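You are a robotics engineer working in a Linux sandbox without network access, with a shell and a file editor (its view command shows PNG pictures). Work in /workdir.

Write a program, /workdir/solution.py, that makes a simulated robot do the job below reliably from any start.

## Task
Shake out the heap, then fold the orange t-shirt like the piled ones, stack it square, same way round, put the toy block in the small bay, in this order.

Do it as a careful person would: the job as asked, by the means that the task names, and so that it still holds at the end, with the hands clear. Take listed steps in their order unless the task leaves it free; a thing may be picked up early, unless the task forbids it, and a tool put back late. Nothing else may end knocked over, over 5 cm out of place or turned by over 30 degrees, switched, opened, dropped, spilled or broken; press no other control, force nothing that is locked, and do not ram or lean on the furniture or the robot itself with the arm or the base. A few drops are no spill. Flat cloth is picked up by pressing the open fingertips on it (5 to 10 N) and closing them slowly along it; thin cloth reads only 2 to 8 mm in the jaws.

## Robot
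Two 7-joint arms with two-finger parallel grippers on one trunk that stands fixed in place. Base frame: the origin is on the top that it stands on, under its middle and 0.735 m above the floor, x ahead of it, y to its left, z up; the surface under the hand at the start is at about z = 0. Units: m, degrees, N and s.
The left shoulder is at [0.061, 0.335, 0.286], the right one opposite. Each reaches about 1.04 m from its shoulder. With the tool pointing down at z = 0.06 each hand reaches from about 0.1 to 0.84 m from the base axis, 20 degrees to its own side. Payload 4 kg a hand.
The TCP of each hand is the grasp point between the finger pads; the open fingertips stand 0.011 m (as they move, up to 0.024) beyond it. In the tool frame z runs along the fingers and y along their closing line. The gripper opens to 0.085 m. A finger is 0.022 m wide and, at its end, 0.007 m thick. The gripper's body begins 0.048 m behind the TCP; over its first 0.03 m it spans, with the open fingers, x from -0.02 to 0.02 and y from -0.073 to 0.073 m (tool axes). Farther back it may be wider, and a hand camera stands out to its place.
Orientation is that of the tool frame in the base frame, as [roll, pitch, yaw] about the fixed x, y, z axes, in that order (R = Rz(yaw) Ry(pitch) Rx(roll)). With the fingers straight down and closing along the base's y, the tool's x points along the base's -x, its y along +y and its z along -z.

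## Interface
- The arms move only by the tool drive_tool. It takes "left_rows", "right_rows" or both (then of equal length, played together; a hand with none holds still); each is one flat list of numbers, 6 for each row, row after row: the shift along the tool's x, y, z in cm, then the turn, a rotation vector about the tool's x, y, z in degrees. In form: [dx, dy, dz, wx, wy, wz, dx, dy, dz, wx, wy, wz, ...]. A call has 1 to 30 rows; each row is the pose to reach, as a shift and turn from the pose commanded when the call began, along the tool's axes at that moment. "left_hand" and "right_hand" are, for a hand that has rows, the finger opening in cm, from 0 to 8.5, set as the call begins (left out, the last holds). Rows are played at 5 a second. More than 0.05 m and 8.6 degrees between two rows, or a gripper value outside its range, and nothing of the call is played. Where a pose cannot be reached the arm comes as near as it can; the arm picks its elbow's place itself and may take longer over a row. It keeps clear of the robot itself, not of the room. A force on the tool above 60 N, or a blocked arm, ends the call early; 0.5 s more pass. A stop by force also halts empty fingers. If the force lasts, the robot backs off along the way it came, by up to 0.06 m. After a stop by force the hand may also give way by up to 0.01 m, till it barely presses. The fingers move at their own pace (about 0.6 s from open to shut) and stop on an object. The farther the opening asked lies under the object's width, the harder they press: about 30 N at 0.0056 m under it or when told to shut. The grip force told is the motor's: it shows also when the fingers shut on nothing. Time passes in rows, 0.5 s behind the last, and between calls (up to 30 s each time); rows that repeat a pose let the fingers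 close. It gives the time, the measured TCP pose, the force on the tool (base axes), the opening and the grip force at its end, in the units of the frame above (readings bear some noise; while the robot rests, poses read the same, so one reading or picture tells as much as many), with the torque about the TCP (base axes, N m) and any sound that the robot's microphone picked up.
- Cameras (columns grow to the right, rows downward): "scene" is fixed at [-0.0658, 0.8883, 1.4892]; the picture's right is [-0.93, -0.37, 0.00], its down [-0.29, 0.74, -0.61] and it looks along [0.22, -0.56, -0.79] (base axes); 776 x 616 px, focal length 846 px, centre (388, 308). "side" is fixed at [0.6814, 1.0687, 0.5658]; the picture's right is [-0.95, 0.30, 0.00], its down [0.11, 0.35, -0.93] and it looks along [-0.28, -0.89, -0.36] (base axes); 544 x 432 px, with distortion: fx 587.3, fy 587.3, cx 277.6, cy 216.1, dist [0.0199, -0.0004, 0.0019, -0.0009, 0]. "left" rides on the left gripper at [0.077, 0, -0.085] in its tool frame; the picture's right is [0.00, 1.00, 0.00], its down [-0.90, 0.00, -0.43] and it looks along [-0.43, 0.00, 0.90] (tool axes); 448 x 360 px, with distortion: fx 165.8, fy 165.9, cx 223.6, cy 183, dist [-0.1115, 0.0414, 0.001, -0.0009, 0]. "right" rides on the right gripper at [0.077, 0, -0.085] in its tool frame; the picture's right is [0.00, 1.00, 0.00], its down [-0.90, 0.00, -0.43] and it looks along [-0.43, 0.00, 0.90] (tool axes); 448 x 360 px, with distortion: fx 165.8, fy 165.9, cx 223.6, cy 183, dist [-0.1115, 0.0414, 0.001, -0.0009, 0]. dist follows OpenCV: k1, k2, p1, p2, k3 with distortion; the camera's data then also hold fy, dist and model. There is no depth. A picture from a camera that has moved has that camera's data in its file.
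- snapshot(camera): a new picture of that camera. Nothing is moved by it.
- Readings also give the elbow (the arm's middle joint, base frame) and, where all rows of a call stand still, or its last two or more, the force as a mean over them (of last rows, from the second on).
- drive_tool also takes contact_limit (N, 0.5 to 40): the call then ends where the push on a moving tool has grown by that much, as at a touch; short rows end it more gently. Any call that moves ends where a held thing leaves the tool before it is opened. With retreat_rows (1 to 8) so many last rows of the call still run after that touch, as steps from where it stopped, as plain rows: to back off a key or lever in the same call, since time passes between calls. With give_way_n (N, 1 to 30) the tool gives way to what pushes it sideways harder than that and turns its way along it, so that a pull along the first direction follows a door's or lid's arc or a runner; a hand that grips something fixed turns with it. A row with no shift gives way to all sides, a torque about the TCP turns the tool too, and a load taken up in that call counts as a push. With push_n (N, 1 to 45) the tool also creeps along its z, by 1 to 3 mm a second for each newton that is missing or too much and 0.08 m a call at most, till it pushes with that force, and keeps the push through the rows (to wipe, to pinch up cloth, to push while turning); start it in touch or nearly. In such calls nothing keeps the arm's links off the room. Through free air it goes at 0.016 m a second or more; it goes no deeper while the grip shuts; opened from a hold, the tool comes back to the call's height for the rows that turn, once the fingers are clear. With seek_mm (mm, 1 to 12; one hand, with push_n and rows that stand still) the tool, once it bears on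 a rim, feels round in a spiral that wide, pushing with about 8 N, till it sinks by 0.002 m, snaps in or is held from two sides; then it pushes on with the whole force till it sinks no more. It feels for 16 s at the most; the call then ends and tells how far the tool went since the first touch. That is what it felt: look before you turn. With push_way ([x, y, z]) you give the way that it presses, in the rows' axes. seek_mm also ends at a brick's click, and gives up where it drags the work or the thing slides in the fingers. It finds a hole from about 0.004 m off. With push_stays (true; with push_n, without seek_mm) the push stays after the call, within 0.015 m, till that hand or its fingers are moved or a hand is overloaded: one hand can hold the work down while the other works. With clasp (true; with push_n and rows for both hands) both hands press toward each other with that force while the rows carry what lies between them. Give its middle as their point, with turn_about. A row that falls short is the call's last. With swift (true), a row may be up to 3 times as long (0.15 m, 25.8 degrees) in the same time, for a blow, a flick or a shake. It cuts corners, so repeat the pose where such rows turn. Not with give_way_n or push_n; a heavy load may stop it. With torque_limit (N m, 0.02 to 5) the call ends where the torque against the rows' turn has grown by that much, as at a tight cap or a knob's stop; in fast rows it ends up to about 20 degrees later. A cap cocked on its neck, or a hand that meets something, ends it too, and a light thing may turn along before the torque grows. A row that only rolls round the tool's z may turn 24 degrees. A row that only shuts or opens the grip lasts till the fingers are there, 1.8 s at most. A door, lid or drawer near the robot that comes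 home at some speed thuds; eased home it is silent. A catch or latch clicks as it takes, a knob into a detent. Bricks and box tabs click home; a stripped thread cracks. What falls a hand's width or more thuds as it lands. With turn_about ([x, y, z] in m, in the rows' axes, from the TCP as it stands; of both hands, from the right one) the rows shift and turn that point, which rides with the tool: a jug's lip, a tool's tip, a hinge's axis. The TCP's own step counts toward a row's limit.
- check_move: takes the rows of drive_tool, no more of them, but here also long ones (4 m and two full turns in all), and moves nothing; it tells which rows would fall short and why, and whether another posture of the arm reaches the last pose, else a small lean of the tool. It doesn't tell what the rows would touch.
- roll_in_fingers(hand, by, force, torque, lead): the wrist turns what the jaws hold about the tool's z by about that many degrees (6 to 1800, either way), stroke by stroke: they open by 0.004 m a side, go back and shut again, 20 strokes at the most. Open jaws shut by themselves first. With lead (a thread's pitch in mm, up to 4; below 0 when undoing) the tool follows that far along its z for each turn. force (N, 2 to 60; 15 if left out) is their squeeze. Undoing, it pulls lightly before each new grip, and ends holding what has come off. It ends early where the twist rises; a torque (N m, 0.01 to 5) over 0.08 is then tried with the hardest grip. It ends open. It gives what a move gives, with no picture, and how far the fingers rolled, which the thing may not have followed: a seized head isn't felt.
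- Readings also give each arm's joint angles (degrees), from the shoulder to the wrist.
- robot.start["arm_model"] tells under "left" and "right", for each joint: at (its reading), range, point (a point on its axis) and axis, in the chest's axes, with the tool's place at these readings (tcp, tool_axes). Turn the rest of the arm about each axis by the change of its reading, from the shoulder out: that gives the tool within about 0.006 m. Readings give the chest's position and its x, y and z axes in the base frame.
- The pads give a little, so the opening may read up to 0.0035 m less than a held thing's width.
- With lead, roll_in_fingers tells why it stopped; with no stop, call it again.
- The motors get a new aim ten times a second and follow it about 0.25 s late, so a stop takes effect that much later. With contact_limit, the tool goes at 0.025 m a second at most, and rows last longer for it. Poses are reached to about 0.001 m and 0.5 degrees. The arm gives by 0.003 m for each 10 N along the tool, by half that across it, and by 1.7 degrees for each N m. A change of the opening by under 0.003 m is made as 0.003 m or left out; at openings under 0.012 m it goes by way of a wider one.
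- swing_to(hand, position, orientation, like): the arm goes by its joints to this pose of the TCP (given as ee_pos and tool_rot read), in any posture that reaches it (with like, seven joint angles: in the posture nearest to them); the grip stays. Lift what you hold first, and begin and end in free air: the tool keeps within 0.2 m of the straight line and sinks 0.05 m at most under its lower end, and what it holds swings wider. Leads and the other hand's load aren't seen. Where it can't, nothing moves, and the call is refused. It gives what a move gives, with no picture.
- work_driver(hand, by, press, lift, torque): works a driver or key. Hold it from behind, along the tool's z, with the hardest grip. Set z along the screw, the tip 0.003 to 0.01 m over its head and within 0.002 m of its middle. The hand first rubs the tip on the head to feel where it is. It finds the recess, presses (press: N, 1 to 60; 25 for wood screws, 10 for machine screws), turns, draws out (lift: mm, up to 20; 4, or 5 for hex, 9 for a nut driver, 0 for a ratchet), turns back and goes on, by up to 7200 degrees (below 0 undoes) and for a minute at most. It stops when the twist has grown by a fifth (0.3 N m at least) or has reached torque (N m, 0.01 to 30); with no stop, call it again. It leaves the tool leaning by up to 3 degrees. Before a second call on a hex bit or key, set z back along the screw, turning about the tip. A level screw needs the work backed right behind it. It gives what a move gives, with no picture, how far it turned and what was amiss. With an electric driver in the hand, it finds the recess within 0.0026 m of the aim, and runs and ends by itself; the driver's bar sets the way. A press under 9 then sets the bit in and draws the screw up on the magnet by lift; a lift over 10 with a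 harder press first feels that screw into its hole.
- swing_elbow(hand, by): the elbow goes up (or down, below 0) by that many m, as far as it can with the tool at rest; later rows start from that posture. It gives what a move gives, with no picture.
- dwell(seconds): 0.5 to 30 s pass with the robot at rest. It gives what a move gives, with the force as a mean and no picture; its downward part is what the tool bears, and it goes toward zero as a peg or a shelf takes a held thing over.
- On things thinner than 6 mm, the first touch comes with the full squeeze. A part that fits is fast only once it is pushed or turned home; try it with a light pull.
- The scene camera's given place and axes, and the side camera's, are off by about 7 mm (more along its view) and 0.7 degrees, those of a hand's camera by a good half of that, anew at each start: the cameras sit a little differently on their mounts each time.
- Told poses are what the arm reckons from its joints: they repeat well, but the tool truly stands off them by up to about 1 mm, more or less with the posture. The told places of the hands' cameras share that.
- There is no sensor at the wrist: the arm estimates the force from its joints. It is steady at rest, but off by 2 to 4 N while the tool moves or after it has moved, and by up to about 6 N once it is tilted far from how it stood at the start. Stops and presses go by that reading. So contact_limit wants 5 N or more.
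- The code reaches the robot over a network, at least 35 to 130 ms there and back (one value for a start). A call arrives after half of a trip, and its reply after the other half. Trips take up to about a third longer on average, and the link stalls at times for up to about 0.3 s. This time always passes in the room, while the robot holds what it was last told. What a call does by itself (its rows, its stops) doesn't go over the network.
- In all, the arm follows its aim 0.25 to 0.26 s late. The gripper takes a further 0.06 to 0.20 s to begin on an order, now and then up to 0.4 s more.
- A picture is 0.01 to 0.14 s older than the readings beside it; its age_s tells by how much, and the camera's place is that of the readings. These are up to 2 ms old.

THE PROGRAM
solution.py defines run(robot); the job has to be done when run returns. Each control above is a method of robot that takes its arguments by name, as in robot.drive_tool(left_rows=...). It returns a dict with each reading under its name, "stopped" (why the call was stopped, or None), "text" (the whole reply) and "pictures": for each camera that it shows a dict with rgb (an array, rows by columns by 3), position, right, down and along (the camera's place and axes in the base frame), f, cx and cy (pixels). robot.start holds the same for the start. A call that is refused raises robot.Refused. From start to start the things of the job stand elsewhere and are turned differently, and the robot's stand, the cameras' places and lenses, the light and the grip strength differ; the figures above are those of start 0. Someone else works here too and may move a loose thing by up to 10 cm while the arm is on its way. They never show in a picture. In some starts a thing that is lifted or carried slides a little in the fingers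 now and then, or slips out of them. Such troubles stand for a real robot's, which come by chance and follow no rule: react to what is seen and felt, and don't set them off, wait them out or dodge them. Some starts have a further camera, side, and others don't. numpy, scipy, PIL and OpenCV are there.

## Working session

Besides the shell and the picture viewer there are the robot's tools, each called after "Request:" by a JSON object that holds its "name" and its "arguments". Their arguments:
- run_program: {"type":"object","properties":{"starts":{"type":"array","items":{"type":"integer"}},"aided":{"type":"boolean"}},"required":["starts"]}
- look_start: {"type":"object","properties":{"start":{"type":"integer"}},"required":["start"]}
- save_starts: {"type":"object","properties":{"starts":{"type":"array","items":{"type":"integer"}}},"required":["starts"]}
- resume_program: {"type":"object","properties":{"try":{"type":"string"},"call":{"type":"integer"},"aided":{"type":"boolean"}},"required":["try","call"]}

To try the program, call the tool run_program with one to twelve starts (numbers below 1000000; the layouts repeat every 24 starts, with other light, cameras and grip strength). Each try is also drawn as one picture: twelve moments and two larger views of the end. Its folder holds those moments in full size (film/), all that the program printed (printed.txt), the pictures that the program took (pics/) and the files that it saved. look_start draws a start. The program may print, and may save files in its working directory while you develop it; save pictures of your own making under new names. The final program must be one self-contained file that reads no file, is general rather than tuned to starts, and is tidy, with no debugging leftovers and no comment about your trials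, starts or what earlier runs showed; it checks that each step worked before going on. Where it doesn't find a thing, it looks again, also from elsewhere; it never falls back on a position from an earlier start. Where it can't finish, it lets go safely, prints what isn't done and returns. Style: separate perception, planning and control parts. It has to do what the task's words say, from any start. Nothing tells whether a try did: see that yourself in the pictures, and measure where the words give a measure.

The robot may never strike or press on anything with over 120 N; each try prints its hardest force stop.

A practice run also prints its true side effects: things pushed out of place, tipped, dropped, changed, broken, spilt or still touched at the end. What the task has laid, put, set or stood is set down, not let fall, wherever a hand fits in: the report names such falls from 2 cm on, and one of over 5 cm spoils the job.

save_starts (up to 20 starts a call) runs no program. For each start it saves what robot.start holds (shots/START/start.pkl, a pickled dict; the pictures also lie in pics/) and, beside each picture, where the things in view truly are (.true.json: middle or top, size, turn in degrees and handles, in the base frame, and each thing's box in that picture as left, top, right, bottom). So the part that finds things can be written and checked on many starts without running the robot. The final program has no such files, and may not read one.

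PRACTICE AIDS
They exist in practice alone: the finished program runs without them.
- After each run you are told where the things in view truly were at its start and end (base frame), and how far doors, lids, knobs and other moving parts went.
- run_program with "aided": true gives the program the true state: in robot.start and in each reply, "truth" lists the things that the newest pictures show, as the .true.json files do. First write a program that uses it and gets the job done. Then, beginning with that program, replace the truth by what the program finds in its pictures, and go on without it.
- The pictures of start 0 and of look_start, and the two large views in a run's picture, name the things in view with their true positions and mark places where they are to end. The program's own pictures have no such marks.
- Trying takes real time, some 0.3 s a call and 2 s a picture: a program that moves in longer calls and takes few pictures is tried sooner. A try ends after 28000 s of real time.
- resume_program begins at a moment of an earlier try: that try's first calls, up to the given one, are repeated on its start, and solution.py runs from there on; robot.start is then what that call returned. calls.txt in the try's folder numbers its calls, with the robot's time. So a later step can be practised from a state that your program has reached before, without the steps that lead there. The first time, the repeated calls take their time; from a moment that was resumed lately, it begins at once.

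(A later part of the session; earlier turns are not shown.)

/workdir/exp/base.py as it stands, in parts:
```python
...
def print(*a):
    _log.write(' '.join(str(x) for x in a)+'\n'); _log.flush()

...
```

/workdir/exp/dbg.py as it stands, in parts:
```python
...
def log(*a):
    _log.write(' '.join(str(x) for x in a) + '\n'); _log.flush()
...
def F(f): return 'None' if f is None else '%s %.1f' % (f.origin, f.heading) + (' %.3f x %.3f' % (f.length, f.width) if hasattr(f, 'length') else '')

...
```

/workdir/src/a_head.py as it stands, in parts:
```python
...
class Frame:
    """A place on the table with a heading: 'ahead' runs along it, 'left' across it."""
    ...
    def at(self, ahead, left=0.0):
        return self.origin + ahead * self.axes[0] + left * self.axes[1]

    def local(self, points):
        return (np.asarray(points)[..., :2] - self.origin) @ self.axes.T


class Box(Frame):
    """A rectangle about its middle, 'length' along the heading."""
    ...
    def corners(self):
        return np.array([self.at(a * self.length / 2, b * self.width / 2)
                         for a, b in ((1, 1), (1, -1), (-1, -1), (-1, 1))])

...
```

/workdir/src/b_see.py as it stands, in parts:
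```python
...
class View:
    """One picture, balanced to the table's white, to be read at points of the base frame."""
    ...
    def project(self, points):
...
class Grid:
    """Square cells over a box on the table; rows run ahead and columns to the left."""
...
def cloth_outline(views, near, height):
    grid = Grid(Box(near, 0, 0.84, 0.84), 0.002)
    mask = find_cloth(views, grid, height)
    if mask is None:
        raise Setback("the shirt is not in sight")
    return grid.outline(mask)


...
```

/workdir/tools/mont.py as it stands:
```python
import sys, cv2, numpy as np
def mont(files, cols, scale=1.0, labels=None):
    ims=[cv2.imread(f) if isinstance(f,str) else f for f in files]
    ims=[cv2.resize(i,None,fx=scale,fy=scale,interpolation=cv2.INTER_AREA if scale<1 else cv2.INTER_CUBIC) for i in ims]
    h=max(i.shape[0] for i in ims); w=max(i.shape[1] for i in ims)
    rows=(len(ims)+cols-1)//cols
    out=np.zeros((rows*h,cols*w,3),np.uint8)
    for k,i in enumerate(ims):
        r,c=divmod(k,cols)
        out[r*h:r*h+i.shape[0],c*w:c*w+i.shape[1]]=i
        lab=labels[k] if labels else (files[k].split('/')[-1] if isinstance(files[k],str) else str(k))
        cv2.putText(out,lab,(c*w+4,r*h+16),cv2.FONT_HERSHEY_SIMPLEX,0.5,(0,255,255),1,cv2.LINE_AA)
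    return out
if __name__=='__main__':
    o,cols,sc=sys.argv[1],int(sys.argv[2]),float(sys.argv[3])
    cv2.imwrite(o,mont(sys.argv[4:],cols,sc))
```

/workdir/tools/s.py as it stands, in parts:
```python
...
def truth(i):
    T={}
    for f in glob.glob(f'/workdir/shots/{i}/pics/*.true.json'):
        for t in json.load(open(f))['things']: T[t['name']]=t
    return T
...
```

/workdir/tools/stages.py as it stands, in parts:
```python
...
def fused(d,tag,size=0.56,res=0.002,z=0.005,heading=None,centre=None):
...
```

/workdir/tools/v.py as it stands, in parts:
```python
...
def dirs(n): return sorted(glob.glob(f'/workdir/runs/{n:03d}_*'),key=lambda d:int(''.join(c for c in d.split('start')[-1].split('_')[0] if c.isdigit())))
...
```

View /workdir/out/a.png

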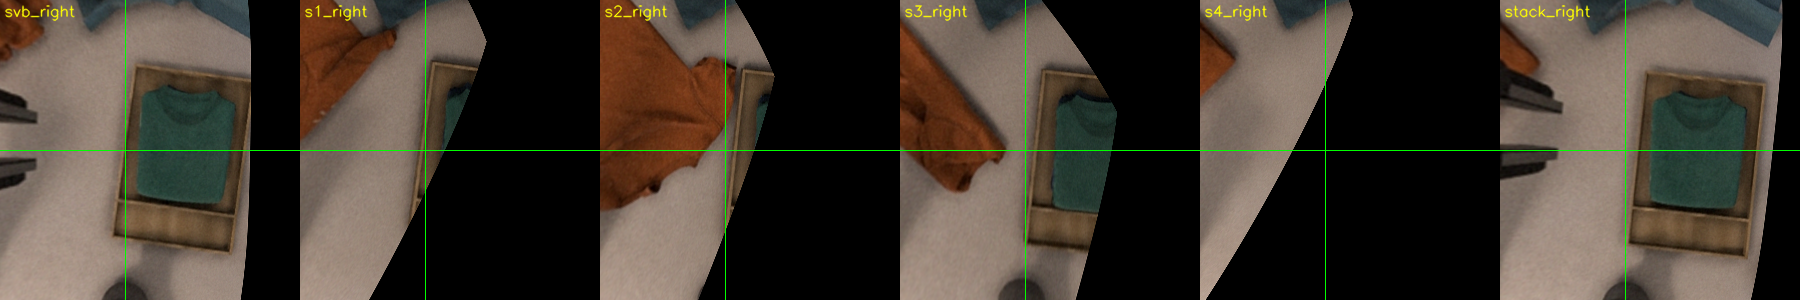

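```bash
cd /workdir && ls tools exp && cat tools/mock2.py && cat tools/geo.py | head -60
```

```text
exp:
base.py
dbg.py
e1.py
e2.py
e3.py
e4.py
job5.py
vary10.py

tools:
geo.py
kin.py
mock.py
mock2.py
mont.py
s.py
stages.py
swivel.py
v.py
"""Kinematic stand-in with crude pictures: catches logic errors before a real try."""
from tools.s import *
from scipy.spatial.transform import Rotation as Rot
import runpy
HN=('left','right')
def fr(o,h):
    h=np.radians(h); A=np.array([[np.cos(h),np.sin(h)],[-np.sin(h),np.cos(h)]]); return lambda P: np.array(o[:2])+np.array(P,float)@A
def rect(l,w,c=0): return [(c+l/2,w/2),(c+l/2,-w/2),(c-l/2,-w/2),(c-l/2,w/2)]
def sym(P): return P+[(a,-b) for a,b in P[::-1]]
class Refused(Exception): pass
class Mock:
    Refused=Refused
    def __init__(s,i):
        s.start=start(i); s.T=truth(i); s.start['truth']=list(s.T.values()); s.t=0; s.stage=0; s.held=False; s.i=i
        s.pose={h:(np.array(s.start[h+'_ee_pos']),Rot.from_euler('xyz',s.start[h+'_tool_rot'],degrees=True).as_matrix()) for h in HN}; s.w=dict.fromkeys(HN,0.085)
        S=mod(); s.wall=S.find_back_wall([S.View(p,0.085 if n in HN else None) for n,p in s.start['pictures'].items()])
        sh=s.T['orange t-shirt']; n=np.array(sh['neck'])-sh['centre']
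        s.cloth=fr(sh['centre'],np.degrees(np.arctan2(n[1],n[0])))([(.086,-.096),(.129,-.019),(.08,.05),(0,.08),(-.092,.08),(-.09,0),(-.06,-.07)]); s.cz=0.005
        s.block=np.array(s.T['toy block']['centre'][:2]); s.byaw=s.T['toy block']['yaw']; s.rows=0
    def reply(s):
        r=dict(s.start); r['time_s']=round(s.t,1); r['text']=''; r['stopped']=None
        for h in HN:
            sh=np.array([.061,.335*(1 if h=='left' else -1),.286]); r[h+'_elbow']=sh+(0,0,.4); r[h+'_joint angles']=[0,30,0,80,0,80,0]
        for h in HN: r[h+'_ee_pos']=s.pose[h][0].round(4); r[h+'_tool_rot']=Rot.from_matrix(s.pose[h][1]).as_euler('xyz',degrees=True); r[h+'_grip_width']=s.w[h]
        return r
    def snapshot(s,camera):
        p=dict(s.start['pictures'][camera])
        if camera in HN:
            t,R=s.pose[camera]; p.update(position=t+R@[.077,0,-.085],right=R@[0,1,0],down=R@[-.9027,0,-.4302],along=R@[-.4302,0,.9027])
            v,u=np.indices((360,448)); K=np.array([[p['f'],0,p['cx']],[0,p['fy'],p['cy']],[0,0,1]])
            xy=cv2.undistortPoints(np.c_[u.ravel(),v.ravel()].astype(float)[:,None],K,np.array(p['dist']))[:,0]
            d=p['along']+xy[:,:1]*p['right']+xy[:,1:]*p['down']; im=np.full((360*448,3),170,np.uint8)
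            te=s.T['folded teal t-shirt']; P=fr(te['centre'],te['yaw']+90)
            polys=[(P(rect(.36,.25,-.031)),.018,(120,105,80)),(P(rect(.205,.172)),.04,(45,80,77)),(P(rect(.01,.07,.06)),.047,(38,68,66)),(fr(s.block,s.byaw)(rect(.04,.04)),.04,(160,112,85)),(s.cloth,s.cz,(140,80,43))]+[(q,.005,(105,60,32)) for q in getattr(s,'lines',[])]
            for k,c in enumerate([(110,45,42),(150,130,60),(50,85,64),(50,72,98)]): polys.append((fr(s.wall.origin,s.wall.heading)(np.array(rect(.05,.06))+(0,.1*k-.15)),.03,c))
            for poly,z,c in polys:
                k=(z-p['position'][2])/np.minimum(d[:,2],-1e-3); X=p['position'][:2]+k[:,None]*d[:,:2]
                m=np.zeros((1200,2000),np.uint8); cv2.fillPoly(m,[np.rint((poly[:,::-1]+(1,.2))*1000).astype(np.int32)],1)
                I=np.rint((X+(.2,1))*1000).astype(int); ok=(I>=0).all(1)&(I<(1200,2000)).all(1); ok[ok]=m[I[ok,0],I[ok,1]]>0; im[ok]=c
            p['rgb']=im.reshape(360,448,3)
        r=s.reply(); r['pictures']={camera:p}; return r
    def tips(s): return [s.pose[h][0]+.024*s.pose[h][1][:,2] for h in HN]
    def release(s):
        a,b=s.tips(); d=a-b; h=np.degrees(np.arctan2(d[1],d[0]))-90; s.stage+=1
        if s.stage==1:
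            s.F=fr(fr((a+b)/2,h)([(.287,-.028)])[0],h-4); s.cloth=s.F(sym([(0,.157),(-.21,.157),(-.25,.235),(-.285,.23)])); s.lines=[s.F([(-.18,k*.07),(-.177,k*.07),(-.212,k*.15),(-.215,k*.15)]) for k in (1,-1)]
        if s.stage==2: s.lines=[]; s.cloth=s.F(sym([(0,.157),(-.27,.157),(-.28,.21),(-.33,.24),(-.38,.16),(-.426,.055)]))
        if s.stage==3: s.cloth=s.F([(0,.09),(-.41,.09),(-.426,.05),(-.426,-.055),(-.38,-.16),(-.33,-.24),(-.28,-.21),(-.27,-.157),(0,-.157)])
        if s.stage==4: s.cloth=s.F(sym([(0,.09),(-.405,.09),(-.426,.055)])); s.cz=.008
        if s.stage==5: s.cloth=s.F(sym([(0.015,.055),(0,.09),(-.2,.09)])); s.cz=.015
        if s.stage==6: s.cloth=fr((a+b)/2,h)(rect(.21,.18,.09)); s.cz=.06
    def drive_tool(s,left_rows=None,right_rows=None,swift=False,left_hand=None,right_hand=None,**kw):
        rows={h:np.array(r).reshape(-1,6) for h,r in (('left',left_rows),('right',right_rows)) if r is not None}
        g=dict(left=left_hand,right=right_hand)
        if s.held and any(g[h] for h in HN):
            if s.held=='cloth': s.release()
            else: s.block=s.tips()[HN.index(s.held)][:2]
            s.held=False
        for h in HN:
            if g[h] is not None: s.w[h]=max(g[h]/100,0.003)
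        for h,t in zip(HN,s.tips()):
            if g[h] is not None and np.linalg.norm(t[:2]-s.block)<0.02 and t[2]<.04 and g[h]<4: s.held=h; s.w[h]=0.039
        if left_hand==0 and right_hand==0: s.held='cloth'
        for h,r in rows.items():
            assert 1<=len(r)<=30; s.rows+=len(r)/2
            r=np.r_[np.zeros((1,6)),r]; k=3 if swift else 1
            assert np.linalg.norm(np.diff(r[:,:3],axis=0),axis=1).max()<5*k,'step'
            q=Rot.from_rotvec(r[:,3:],degrees=True); assert np.degrees((q[:-1].inv()*q[1:]).magnitude()).max()<8.6*k,'turn'
            p,R=s.pose[h]; s.pose[h]=(p+R@r[-1,:3]/100,R@q[-1].as_matrix())
        s.t+=0.3+0.2*len(r); return s.reply()
    def dwell(s,seconds): s.t+=seconds; return s.reply()
    def swing_elbow(s,**k): return s.reply()
    def swing_to(s,**k): return s.reply()
def go(k,path='/workdir/solution.py'):
    d=f'/tmp/mock_start{k}'; os.makedirs(d,exist_ok=True); os.chdir(d)
    m=Mock(k%24); runpy.run_path(path)['run'](m); os.chdir('/workdir'); return m
if __name__=='__main__':
    for k in map(int,sys.argv[1:]):
        t=time.time()
        try: m=go(k); err='t=%.0f'%m.t
        except Exception as e:
            import traceback; err=traceback.format_exc()[-500:]
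        L=open(f'/tmp/mock_start{k}/log.txt').read().split('\n')
        print(k,[l[l.index('laid'):l.index('pile err')] for l in L if l.startswith('= survey')],' '.join(l.replace(' strain ',':') for l in L if ' strain' in l and float(l.split()[-1])>1.5),[l[:90] for l in L if l.startswith(('SETB','CRASH'))],err,'%.0fs'%(time.time()-t),flush=True)
import numpy as np, cv2, json, pickle, sys
sys.path.insert(0,'/workdir/tools')
from mont import mont
def load(path):
    p=json.load(open(path.replace('.png','.json')))
    for k in ('position','right','down','along'): p[k]=np.array(p[k],float)
    p['rgb']=cv2.imread(path)[:,:,::-1].copy()
    return p
def project(p,X):
    d=np.asarray(X,float)-p['position']
    z=d@p['along']; x=d@p['right']/z; y=d@p['down']/z
    ok=z>0.01
    if 'dist' in p:
        k1,k2,p1,p2,k3=p['dist']; r2=x*x+y*y; g=1+k1*r2+k2*r2**2+k3*r2**3
        x,y=x*g+2*p1*x*y+p2*(r2+2*x*x), y*g+p1*(r2+2*y*y)+2*p2*x*y
    return np.where(ok,p['cx']+p['f']*x,-1e4), np.where(ok,p['cy']+p.get('fy',p['f'])*y,-1e4)
def ray(p,u,v):
    K=np.array([[p['f'],0,p['cx']],[0,p.get('fy',p['f']),p['cy']],[0,0,1]])
    x,y=cv2.undistortPointsIter(np.array([[[u,v]]],float),K,np.array(p.get('dist',[0]*5),float),None,None,(3,50,1e-8))[0,0]
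    d=p['along']+x*p['right']+y*p['down']; return d/np.linalg.norm(d)
def onplane(p,u,v,z=0):
    d=ray(p,u,v); return p['position']+d*(z-p['position'][2])/d[2]
def ortho(p,x0,x1,y0,y1,res=0.002,z=0.0,gain=1.5,grid=0.1):
    """image: up = +x, left = +y"""
    xs=np.arange(x1,x0,-res); ys=np.arange(y1,y0,-res)
    X=np.stack(list(np.meshgrid(xs,ys,indexing='ij'))+[np.full((len(xs),len(ys)),z)],-1)
    u,v=project(p,X)
    o=cv2.remap(p['rgb'][:,:,::-1].copy(),u.astype(np.float32),v.astype(np.float32),cv2.INTER_CUBIC)
    o=np.clip(o*float(gain),0,255).astype(np.uint8)
    if grid:
        for gx in np.arange(np.ceil(x0/grid)*grid,x1,grid):
            for gy in np.arange(np.ceil(y0/grid)*grid,y1,grid):
                c=(int(round((y1-gy)/res)),int(round((x1-gx)/res))); cv2.drawMarker(o,c,(255,0,0),cv2.MARKER_CROSS,6,1)
            cv2.putText(o,'%.2f'%gx,(2,int((x1-gx)/res)+4),0,0.4,(255,0,0),1,cv2.LINE_AA)
        for gy in np.arange(np.ceil(y0/grid)*grid,y1,grid):
            cv2.putText(o,'%.2f'%gy,(int((y1-gy)/res)-14,o.shape[0]-4),0,0.4,(255,0,0),1,cv2.LINE_AA)
    return o
def mark(o,x1,y1,res,pts,col=(0,255,0)):
    for q in pts: cv2.circle(o,(int(round((y1-q[1])/res)),int(round((x1-q[0])/res))),4,col,1,cv2.LINE_AA)
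def bright(path,g=1.5,size=None):
    o=np.clip(cv2.imread(path).astype(float)*g,0,255).astype(np.uint8)
    return cv2.resize(o,size,interpolation=cv2.INTER_CUBIC if size[0]>o.shape[1] else cv2.INTER_AREA) if size else o
```

```bash
cd /workdir && python -m tools.stages 10 s1,s2,s3 0.0026 9 288 313 338 367 393 431 449 466 516 && python - <<'E'
from tools.s import *
for k in range(24):
    T=truth(k); 
    print(k, {n[:9]:(t.get('centre') or t.get('top'))[:2] for n,t in T.items() if n in('toy block','memory tray','orange t-shirt')}, T['memory tray'].get('yaw'))
print(sorted({n for k in range(24) for n in truth(k)}))
E
```

```text
0 {'orange t-': [0.646, -0.04], 'toy block': [0.347, 0.271], 'memory tr': [0.385, -0.425]} -83.0
1 {'orange t-': [0.698, 0.218], 'toy block': [0.369, 0.419], 'memory tr': [0.37, -0.347]} -78.0
2 {'orange t-': [0.666, 0.065], 'toy block': [0.301, 0.299], 'memory tr': [0.342, -0.487]} -83.0
3 {'orange t-': [0.709, 0.169], 'toy block': [0.388, 0.463], 'memory tr': [0.363, -0.261]} -68.0
4 {'orange t-': [0.723, 0.197], 'toy block': [0.382, 0.432], 'memory tr': [0.387, -0.266]} -76.0
5 {'orange t-': [0.716, 0.005], 'toy block': [0.37, 0.342], 'memory tr': [0.39, -0.339]} -111.0
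6 {'orange t-': [0.631, -0.012], 'toy block': [0.385, 0.291], 'memory tr': [0.396, -0.452]} -92.0
7 {'orange t-': [0.48, 0.159], 'toy block': [0.02, 0.149], 'memory tr': [0.545, -0.318]} -41.0
8 {'orange t-': [0.581, 0.02], 'toy block': [0.314, 0.282], 'memory tr': [0.327, -0.408]} -81.0
9 {'orange t-': [0.666, 0.212], 'toy block': [0.356, 0.425], 'memory tr': [0.383, -0.363]} -91.0
10 {'orange t-': [0.681, 0.275], 'toy block': [0.363, 0.556], 'memory tr': [0.349, -0.209]} -89.0
11 {'orange t-': [0.686, 0.171], 'toy block': [0.382, 0.447], 'memory tr': [0.35, -0.354]} -95.0
12 {'orange t-': [0.687, 0.152], 'toy block': [0.383, 0.411], 'memory tr': [0.353, -0.357]} -104.0
13 {'orange t-': [0.646, -0.011], 'toy block': [0.389, 0.256], 'memory tr': [0.37, -0.473]} -108.0
14 {'orange t-': [0.651, 0.115], 'toy block': [0.313, 0.389], 'memory tr': [0.344, -0.325]} -103.0
15 {'orange t-': [0.62, 0.034], 'toy block': [0.385, 0.367], 'memory tr': [0.382, -0.362]} -92.0
16 {'orange t-': [0.645, 0.215], 'toy block': [0.373, 0.562], 'memory tr': [0.355, -0.2]} -73.0Traceback (most recent call last):
  File "<stdin>", line 4, in <module>
KeyError: 'memory tray'
```

View /workdir/out/a.png

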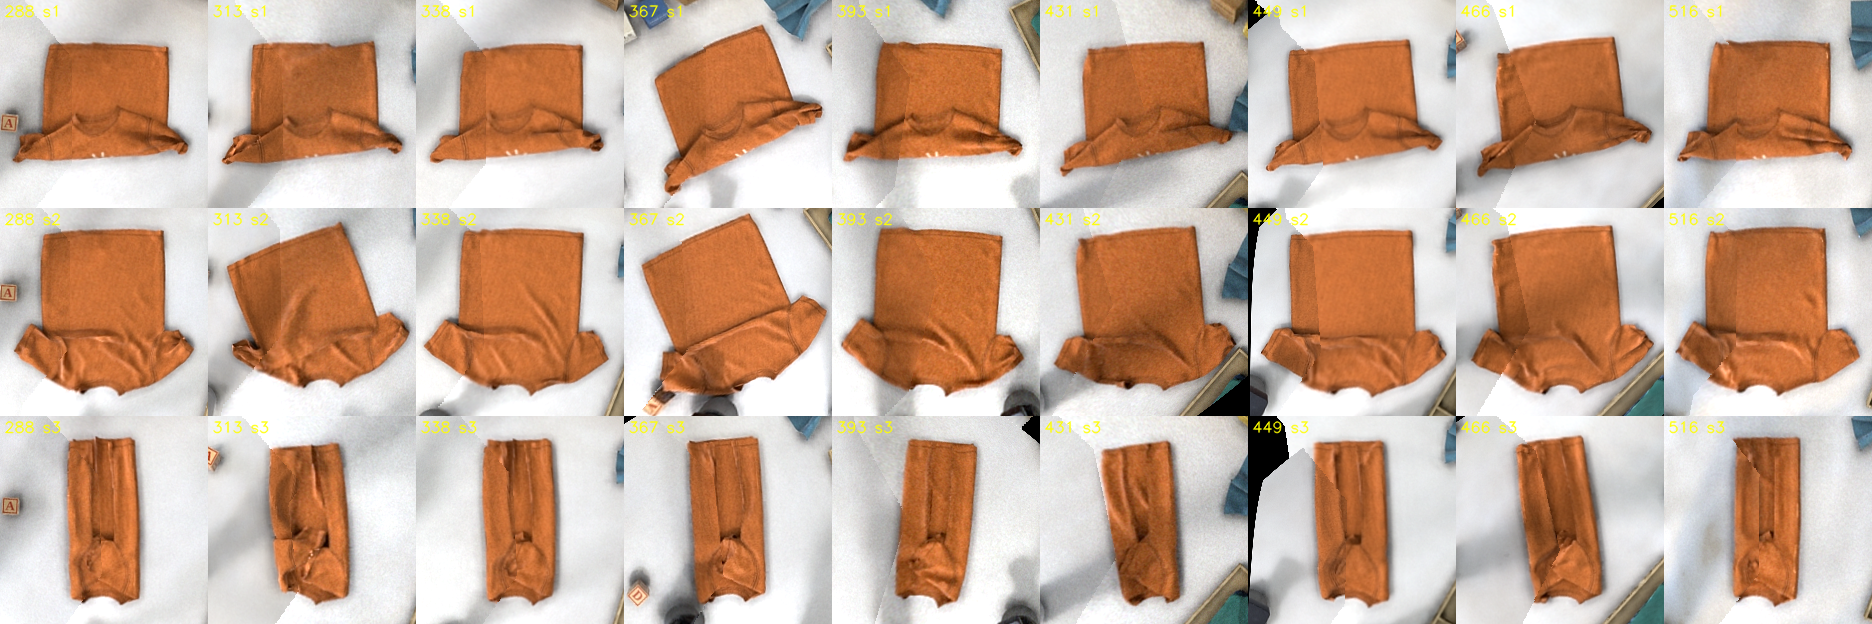

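```bash
cd /workdir && cat > tools/grips.py <<'E'
"""python -m tools.grips RUN...: openings and forces at each pinch"""
import sys,re,glob
from tools.v import dirs
for run in map(int,sys.argv[1:]):
  for d in dirs(run):
    L=open(d+'/log.txt').read().split('\n'); tag='';out=[]
    for k,l in enumerate(L):
        if ' strain ' in l: tag=l.split()[0]
        if re.search(r"_hand': 0[,}]",l) and 'drive_tool' in l:
            def w(j):
                r=[]
                for q in L[j+1:j+3]:
                    m=re.search(r'\] \[(.*?)\] w (\S+) (\S+)',q); r.append((float(m.group(2))*1000,float(m.group(1).split(',')[2])))
                return r
            nxt=next((j for j in range(k+1,len(L)) if 'drive_tool' in L[j]),k); a,b=w(k),w(nxt)
            out.append('%s %.1f/%.1f>%.1f/%.1f(%d,%d)'%(tag[:2],a[0][0],a[1][0],b[0][0],b[1][0],a[0][1],a[1][1]))
    print(d.split('start')[-1].rjust(4),' '.join(out))
E
python -m tools.grips 9 10; grep -h "^tune" runs/009_*/log.txt | cut -c1-120
```

```text
  15 sh 2.8/3.2>2.8/3.2(1,4) fl 2.4/2.1>2.4/2.1(0,0) si 2.4/2.4>2.4/2.1(5,3) si 0.0/2.4>0.0/2.4(3,7) ha 3.8/3.2>3.5/3.2(8,8) st 5.9/2.8>4.9/2.8(1,0)
  24 sh 2.9/3.1>2.9/2.9(4,4) fl 1.9/2.4>1.9/2.4(2,1) si 2.4/2.4>2.4/1.9(8,8) si 2.9/2.9>2.9/2.9(5,8) ha 2.9/2.9>2.9/2.4(4,9) st 3.6/2.4>3.6/1.9(4,5)
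  49 sh 3.2/2.9>2.9/2.5(3,5) fl 0.0/0.0>0.0/0.0(2,0) si 3.6/3.6>3.6/3.2(8,6) si 2.2/1.4>2.2/1.4(6,11)
  80 sh 2.3/2.9>2.3/2.9(2,7) fl 1.6/2.0>1.6/2.0(1,1) si 1.6/1.6>1.6/1.2(9,9) si 0.8/3.6>0.8/3.6(4,10) ha 3.2/2.3>3.2/2.3(7,9) st 0.0/3.2>0.0/3.2(-1,2)
  99 sh 2.3/2.3>2.3/2.3(4,5) fl 2.0/0.0>2.0/0.0(0,0) si 2.9/2.3>2.9/2.0(6,5) si 2.3/5.2>2.3/4.4(5,7) ha 8.1/5.6>5.2/4.8(13,5) st 2.9/0.0>2.9/0.0(1,2)
 133 sh 2.1/3.1>2.1/2.9(3,6) fl 0.0/0.0>0.0/0.0(2,0) si 2.3/2.9>2.3/2.9(7,11) si 2.1/1.6>2.1/1.6(6,14)
 156 sh 2.9/2.9>2.9/2.3(3,4) fl 0.0/0.0>0.0/0.0(0,0) si 2.9/3.2>2.3/3.2(9,6) si 2.0/2.0>2.0/2.0(12,8)
 185 
 202 
 235 sh 3.2/2.7>2.7/2.7(4,6) fl 2.0/2.0>2.0/2.0(0,1) si 3.2/2.7>3.2/2.7(11,8) si 1.5/2.5>1.5/2.5(6,11) ha 4.0/4.0>3.5/3.5(8,9) st 4.5/4.0>4.0/4.0(2,3)
 245 sh 2.3/2.3>2.3/2.1(1,3) fl 0.0/0.0>0.0/0.0(0,0) si 3.2/3.2>3.2/2.7(7,7) si 2.1/3.2>2.1/2.7(4,11)
 284 sh 2.8/3.2>2.8/3.2(3,6) fl 2.0/2.0>2.0/2.0(3,1) si 2.4/2.0>2.4/2.0(9,9) si 2.4/2.4>2.4/2.4(7,9) ha 3.6/3.2>3.2/3.2(11,9) st 1.6/3.6>1.6/3.6(0,0)
 288 he 2.7/4.0>2.7/3.5(5,8) fl 2.7/2.7>2.7/2.7(3,1) si 2.5/2.5>2.5/2.5(7,7) si 2.5/2.7>2.5/2.5(6,11) ha 3.5/5.5>3.2/3.5(11,10) st 6.7/6.5>6.5/6.0(12,8)
 313 he 2.9/2.4>2.4/2.4(2,6) fl 3.2/2.9>2.9/2.9(4,0) si 1.6/2.9>1.6/2.4(8,8) si 2.4/1.9>2.4/1.9(6,8) ha 3.6/3.6>3.2/3.6(11,9) st 6.7/7.6>6.5/6.5(11,5)
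 338 he 2.5/2.5>2.0/2.5(3,8) fl 2.5/3.2>2.5/3.2(2,0) si 2.5/2.7>2.5/2.5(9,10) si 2.5/2.5>2.5/2.5(6,9) ha 4.7/3.5>3.5/3.2(9,12) st 6.5/7.5>6.0/6.5(6,7)
 367 he 2.7/2.0>2.7/1.5(6,6) fl 2.0/2.5>2.0/2.5(0,2) si 2.5/2.7>2.5/2.5(8,6) si 0.0/2.0>34.8/2.0(4,15) si 0.5/2.0>0.0/2.0(8,15) ha 3.2/3.2>3.2/2.7(8,12) st 6.5/5.5>5.5/5.3(13,5)
 393 he 2.7/3.6>2.7/3.6(4,4) fl 3.6/2.7>3.2/3.2(4,1) si 2.3/2.7>2.1/2.3(5,5) si 2.1/2.3>2.1/2.3(8,10) ha 3.2/2.7>3.2/2.7(8,11) st 6.3/8.4>6.3/7.1(10,10) bl 39.9/19.9>39.9/19.9(0,0)
 431 he 2.3/3.2>2.3/3.2(4,7) fl 2.8/2.3>2.8/2.3(4,2) si 2.8/2.3>2.3/2.1(8,7) si 2.1/3.2>2.1/3.2(7,7) ha 6.9/2.8>2.1/2.3(8,5) st 7.6/7.6>6.4/6.9(11,6)
 449 he 3.2/3.6>3.2/3.6(3,8) fl 2.5/2.5>2.5/2.5(3,4) si 2.5/2.5>2.5/2.5(9,9) si 2.5/2.5>2.5/2.5(8,11) ha 4.4/5.1>4.0/4.0(8,9) st 6.1/7.2>5.5/6.1(8,11) bl 25.3/40.1>25.3/40.1(1,4)
 466 he 2.9/2.0>2.9/2.0(3,3) fl 2.4/2.4>2.4/2.4(1,0) si 2.9/2.9>2.9/2.9(8,7) si 2.0/1.5>2.0/1.5(7,7) ha 7.7/3.3>3.5/3.3(12,4) st 6.8/6.8>5.9/6.4(9,2) bl 40.0/20.0>40.0/20.0(3,-2)
 485 he 2.8/3.6>2.4/3.2(2,5) fl 2.8/2.4>2.8/2.4(3,1) si 1.6/2.4>1.6/2.4(9,6) si 2.8/2.4>2.8/2.4(10,7) ha 3.2/4.8>2.8/4.0(8,9) st 6.4/7.6>6.0/6.4(8,10)
 516 he 2.5/2.5>2.5/2.0(3,6) fl 2.5/2.0>2.5/2.0(2,2) si 2.5/2.7>2.5/2.7(7,6) si 2.0/2.0>2.0/2.0(6,10) ha 7.3/3.2>3.2/3.2(12,6) st 7.5/5.5>6.7/5.3(10,6)
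 548 he 2.9/3.6>2.9/3.2(2,7) fl 2.9/2.3>2.3/2.3(3,0) si 2.3/2.3>2.3/2.3(7,11) si 2.3/2.3>2.3/2.3(6,11) ha 3.6/3.2>3.2/3.2(7,8) st 4.0/3.6>3.6/3.6(1,0) bl 24.4/40.0>24.4/40.0(0,0)
 573 he 1.9/2.3>1.9/2.3(3,5) fl 2.3/2.3>2.3/2.3(2,0) si 2.3/2.7>2.3/2.7(8,5) si 1.9/2.3>1.9/2.3(7,13) ha 4.2/5.7>4.2/5.3(4,5) st 7.6/4.9>6.8/4.2(3,4)
tune {'flap_half': 0.11, 'flap_drag': 0.015, 'flap_stroke': ((0, 0), (0.002, 0), (0.03, 0.004), (0.045, 0.05)), 'side_sl
tune {'flap_half': 0.085, 'flap_drag': 0.015, 'flap_stroke': ((0, 0), (0.002, 0), (0.03, 0.004), (0.045, 0.05)), 'side_s
tune {'flap_half': 0.085, 'flap_drag': 0.035, 'flap_stroke': ((0, 0), (0.002, 0), (0.03, 0.004), (0.045, 0.05)), 'side_s
tune {'flap_half': 0.11, 'flap_drag': 0.035, 'flap_stroke': ((0, 0), (0.002, 0), (0.03, 0.004), (0.045, 0.05)), 'side_sl
tune {'flap_half': 0.085, 'flap_drag': 0.015, 'flap_stroke': ((0, 0), (0.002, 0), (0.03, 0.004), (0.045, 0.05)), 'side_s
tune {'flap_half': 0.11, 'flap_drag': 0.015, 'flap_stroke': ((0, 0), (0.002, 0), (0.03, 0.004), (0.045, 0.05)), 'side_sl
tune {'flap_half': 0.11, 'flap_drag': 0.015, 'flap_stroke': ((0, 0), (0.002, 0), (0.03, 0.004), (0.045, 0.05)), 'side_sl
tune {'flap_half': 0.085, 'flap_drag': 0.035, 'flap_stroke': ((0, 0), (0.002, 0), (0.03, 0.004), (0.045, 0.05)), 'side_s
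tune {'flap_half': 0.11, 'flap_drag': 0.035, 'flap_stroke': ((0, 0), (0.002, 0), (0.03, 0.004), (0.045, 0.05)), 'side_sl
tune {'flap_half': 0.085, 'flap_drag': 0.035, 'flap_stroke': ((0, 0), (0.002, 0), (0.03, 0.004), (0.045, 0.05)), 'side_s
tune {'flap_half': 0.11, 'flap_drag': 0.035, 'flap_stroke': ((0, 0), (0.002, 0), (0.03, 0.004), (0.045, 0.05)), 'side_sl
tune {'flap_half': 0.085, 'flap_drag': 0.015, 'flap_stroke': ((0, 0), (0.002, 0), (0.03, 0.004), (0.045, 0.05)), 'side_s
```

```bash
cd /workdir && python - <<'E'
from tools.s import *
S=mod()
ims=[];lab=[]
for n in (288,449,466):
    T=truth(n%24); print({k:T[k] for k in T if 'folded' in k})
    t=T['folded teal t-shirt']; p=pk(f'runs/010_start{n}/stack_right.pkl'); v=S.View(p,0.02)
    g=S.Grid(S.Box(t['centre'],t['yaw']+90,0.3,0.28),0.0006)
    u,w=v.project(np.dstack([g.points,np.full(g.points.shape[:2],0.042)])); im=cv2.remap(p['rgb'],u,w,cv2.INTER_CUBIC)
    im=np.ascontiguousarray(np.clip(im[::-1,::-1,::-1]*2.0,0,255).astype(np.uint8)); H,W=im.shape[:2]
    a,b=int(t['size'][0]/2/.0006),int(t['size'][1]/2/.0006); cv2.rectangle(im,(W//2-a,H//2-b),(W//2+a,H//2+b),(0,0,255),1)
    ims.append(im); lab.append(str(n))
print(truth(0)['orange t-shirt'])
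print([ (k,v) for k,v in truth(0).items() if 'bay' in k or 'goal' in k or 'tray' in k])
cv2.imwrite('out/a.png',mont(ims,3,1.0,lab))
E
```

```text
{'folded teal t-shirt': {'name': 'folded teal t-shirt', 'centre': [0.415, -0.418, 0.036], 'size': [0.189, 0.229, 0.021], 'yaw': -82.0, 'tilt': 0, 'foot_top_z': [0.026, 0.047], 'box': [-90, 63, 59, 179]}, 'folded blue t-shirt': {'name': 'folded blue t-shirt', 'centre': [0.429, -0.42, 0.015], 'size': [0.189, 0.229, 0.021], 'yaw': -85.0, 'tilt': 0, 'foot_top_z': [0.003, 0.027], 'box': [2, 84, 65, 178]}}
{'folded teal t-shirt': {'name': 'folded teal t-shirt', 'centre': [0.345, -0.562, 0.036], 'size': [0.189, 0.229, 0.021], 'yaw': -92.0, 'tilt': 0, 'foot_top_z': [0.026, 0.047], 'box': [-113, 1, 14, 143]}}
{'folded teal t-shirt': {'name': 'folded teal t-shirt', 'centre': [0.38, -0.205, 0.036], 'size': [0.189, 0.229, 0.021], 'yaw': -87.0, 'tilt': 0, 'foot_top_z': [0.026, 0.047]}, 'folded blue t-shirt': {'name': 'folded blue t-shirt', 'centre': [0.391, -0.211, 0.015], 'size': [0.189, 0.229, 0.021], 'yaw': -90.0, 'tilt': 0, 'foot_top_z': [0.003, 0.027], 'box': [-72, 159, -54, 178]}}
{'name': 'orange t-shirt', 'centre': [0.646, -0.04, 0.032], 'corners': [[0.589, 0.068, 0.003], [0.553, 0.024, 0.004], [0.678, -0.163, 0.008], [0.738, -0.097, 0.002]], 'top_z': 0.111, 'own_corners': [[0.567, -0.034, 0.001], [0.64, -0.036, 0.001], [0.682, -0.145, 0.001], [0.602, 0.043, 0.001]], 'lies_open': 0.21, 'neck': [0.726, -0.074, 0.005], 'box': [134, 179, 204, 243]}
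[('small bay', {'name': 'small bay', 'top': [0.247, -0.442, 0.005], 'size': [0.238, 0.07], 'yaw': -83.0}), ('memory tray', {'name': 'memory tray', 'centre': [0.385, -0.425, 0.009], 'size': [0.25, 0.36, 0.018], 'yaw': -83.0, 'tilt': 0, 'foot_top_z': [0.0, 0.018], 'box': [-130, -37, 89, 192]})]
```

View /workdir/out/a.png

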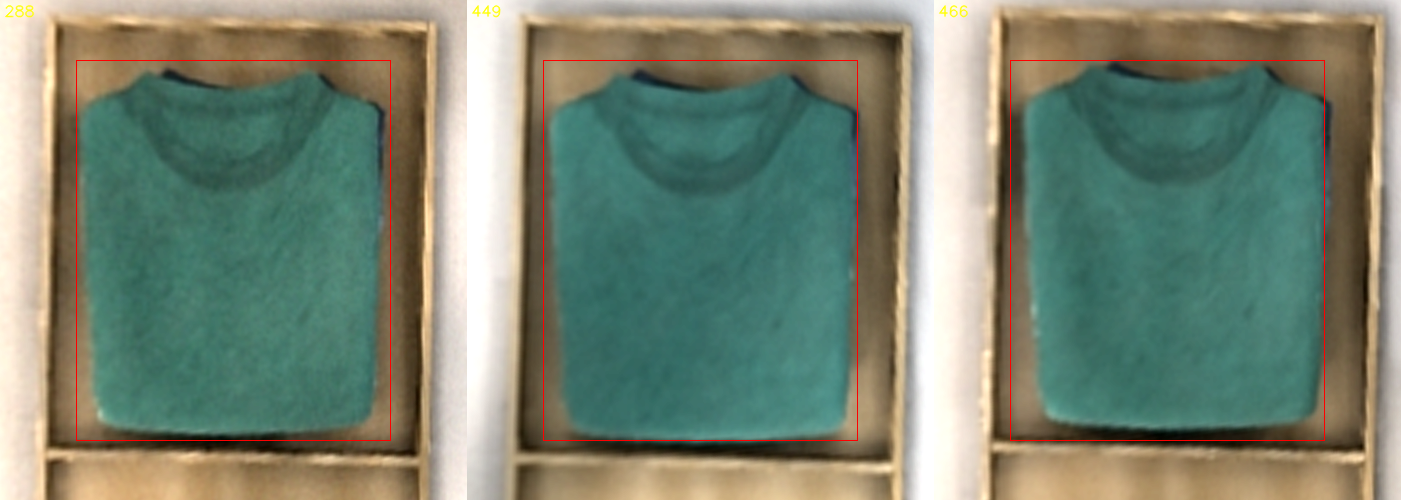

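```bash
cd /workdir && cat > tools/sides.py <<'E'
"""python -m tools.sides RUN: edges (mm) left/right of the true neck's line at the stages"""
from tools.s import *
import re,ast
S=mod()
def truths(d):
    out={};last=None
    for l in open(d+'/log.txt'):
        if l.startswith('  truth'):
            m=re.match(r'  truth (\[.*?\]) (\[\[.*?\]\]) (\[.*?\]) (\S+) (\S+)',l); last=[np.array(ast.literal_eval(x)) for x in m.groups()]
        if ' snap ' in l: out[l.split()[-1]]=last
    return out
def last(d,tag,cam): 
    f=sorted(glob.glob(f'{d}/{tag}*_{cam}.pkl')); return f[-1] if f else None
if __name__=='__main__':
  for d in dirs(int(sys.argv[1])):
    T=truths(d); row=d.split('start')[-1].rjust(4)
    txt=open(d+'/log.txt').read()
    for tag,z,key in (('s3',.006,'is_halved False'),('s4',.012,'is_halved True'),('s5',.06,'is_stacked True')):
        try:
            fs=[f for f in (last(d,tag,'left'),last(d,tag,'right')) if f]; t=T[os.path.basename(fs[-1])[:-4]]
            m=re.findall(key+r' \[(.*?)\] (\S+)',txt)[-1]; c=np.array(m[0].split(),float); h=float(m[1])
            o=S.cloth_outline([S.View(pk(f),.02) for f in fs],c,z); B=S.Frame(c,h); loc=B.local(o); n=B.local(t[2])[1]
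            st=(-.17,-.1,0,.1,.17) if tag=='s3' else (-.07,0,.07)
            row+=' |%s n%+3d '%(tag,1000*n)+' '.join('%d/%d'%(1000*(loc[abs(loc[:,0]-a)<.005,1].max()-n),1000*(n-loc[abs(loc[:,0]-a)<.005,1].min())) for a in st)
            if tag!='s3': row+=' L%d'%(1000*np.ptp(loc[:,0]))+' hem '+' '.join('%d,%d'%tuple(1000*B.local(q)) for q in t[1][:2])
        except Exception as e: row+=' |'+tag+' -'
    print(row)
E
python -m tools.sides 10
```

```text
 288 |s3 n +0 84/87 87/90 87/92 86/89 81/83 |s4 n -8 103/88 104/85 102/87 L205 hem 75,33 69,-35 |s5 n +3 95/101 105/109 104/114 L229 hem 81,32 85,-98
 313 |s3 n+41 40/131 50/135 55/136 57/133 50/125 |s4 n+27 78/131 72/128 63/126 L203 hem 70,15 72,-39 |s5 n+26 75/125 81/135 79/138 L238 hem 63,9 75,-91
 338 |s3 n+10 74/93 74/100 77/102 79/100 74/97 |s4 n+11 89/104 82/104 76/105 L212 hem 72,32 69,-38 |s5 n+14 89/107 89/120 93/121 L226 hem 86,37 80,-39
 367 |s3 n+11 78/98 76/100 77/101 79/100 76/99 |s4 n+12 85/102 83/105 70/104 L211 hem 73,28 72,-35 |s5 n+23 78/118 82/132 84/132 L231 hem 75,27 82,-81
 393 |s3 n+16 69/93 72/97 73/103 76/97 75/94 |s4 n +0 94/94 94/93 88/89 L207 hem 95,20 86,-41 |s5 n +8 87/98 93/108 93/112 L218 hem 100,30 83,-30
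 431 |s3 n-21 90/48 99/49 106/59 110/63 110/63 |s4 n-37 131/55 128/49 125/55 L202 hem 77,25 77,-46 |s5 n -5 97/79 99/90 97/94 L221 hem 89,37 87,-50
 449 |s3 n +2 78/92 80/92 84/95 84/95 81/91 |s4 n +1 99/91 91/94 77/82 L215 hem 67,26 53,-29 |s5 n+22 79/117 79/128 81/132 L237 hem 78,36 67,-40
 466 |s3 n+24 60/110 62/115 66/115 65/111 61/109 |s4 n+18 78/109 75/111 70/109 L211 hem 70,23 63,-33 |s5 n+22 76/116 80/128 78/130 L232 hem 77,21 73,-59
 485 |s3 n +0 89/85 88/89 92/90 89/89 79/87 |s4 n -6 101/89 101/89 95/83 L203 hem 64,37 74,-35 |s5 n-12 112/78 108/82 97/81 L256 hem 70,27 -87,89
 516 |s3 n+13 64/94 65/96 67/98 68/94 67/91 |s4 n +8 79/93 76/93 77/93 L202 hem 82,32 83,-32 |s5 n+19 81/116 73/113 74/109 L218 hem 87,28 74,-31
 548 |s3 n +4 82/92 81/94 84/96 83/95 81/91 |s4 n +3 93/92 88/97 80/90 L218 hem 69,30 60,-26 |s5 n +3 108/62 91/114 73/102 L307 hem -98,132 -20,110
 573 |s3 n +3 80/87 87/89 91/89 84/93 86/80 |s4 n -8 106/86 99/92 91/79 L212 hem 72,22 64,-40 |s5 n +1 102/95 97/94 77/94 L251 hem 71,26 -100,86
```

```bash
cd /workdir && cat > tools/neck.py <<'E'
"""python -m tools.neck RUN tags cols starts..: close views with the true neck and corners marked"""
from tools.sides import *
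from tools.stages import fused
run=int(sys.argv[1]); cols=int(sys.argv[3]); only=sys.argv[4:]; ims=[];lab=[]
KEY=dict(s2='is_open True',s3='is_halved False',s4='is_halved True',s5='is_stacked True')
for tag in sys.argv[2].split(','):
  for d in dirs(run):
    n=d.split('start')[-1]
    if only and n not in only: continue
    try:
        T=truths(d); txt=open(d+'/log.txt').read(); f=last(d,tag,'right'); name=os.path.basename(f)[:-4]; t=T[name]
        m=re.findall(KEY[tag]+r' \[(.*?)\] (\S+)',txt)[-1]; B=S.Frame(np.array(m[0].split(),float),float(m[1]))
        c=B.at(dict(s2=-.3,s3=-.1).get(tag,0)); size=(0.28,0.5) if tag=='s2' else (0.28,0.26); res=.00095 if tag!='s2' else .00095*.5/.26
        o=fused(d,name.split('_')[0],size,res,dict(s5=.06,s4=.015).get(tag,.005),B.heading,c); H,W=o.shape[:2]; F=S.Frame(c,B.heading)
        for q,col in [(t[2],(0,255,0))]+[(q,(255,0,0)) for q in t[1][:2]]+[(q,(255,255,0)) for q in t[1][2:]]:
            a,b=F.local(q); cv2.circle(o,(int(W/2-b/res),int(H/2-a/res)),4,col,1,cv2.LINE_AA)
        if tag=='s5':
            P=re.findall(r'pile true \[(.*?)\] (\S+)',txt)
            if P:
                box=S.Box(np.array(P[-1][0].split(),float),float(P[-1][1]),.217,.178); q=F.local(box.corners())
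                cv2.polylines(o,[np.c_[W/2-q[:,1]/res,H/2-q[:,0]/res].astype(np.int32)],True,(0,255,255),1,cv2.LINE_AA)
        ims.append(cv2.copyMakeBorder(o,0,max(0,295-H),0,0,cv2.BORDER_CONSTANT)[:295]); lab.append(n+' '+tag)
    except Exception as e: pass
cv2.imwrite('out/a.png',mont(ims,cols,1.0,lab))
E
python -m tools.neck 10 s2,s3,s4,s5 6 288 338 393 431 449 466
```

```text
(no output)
```

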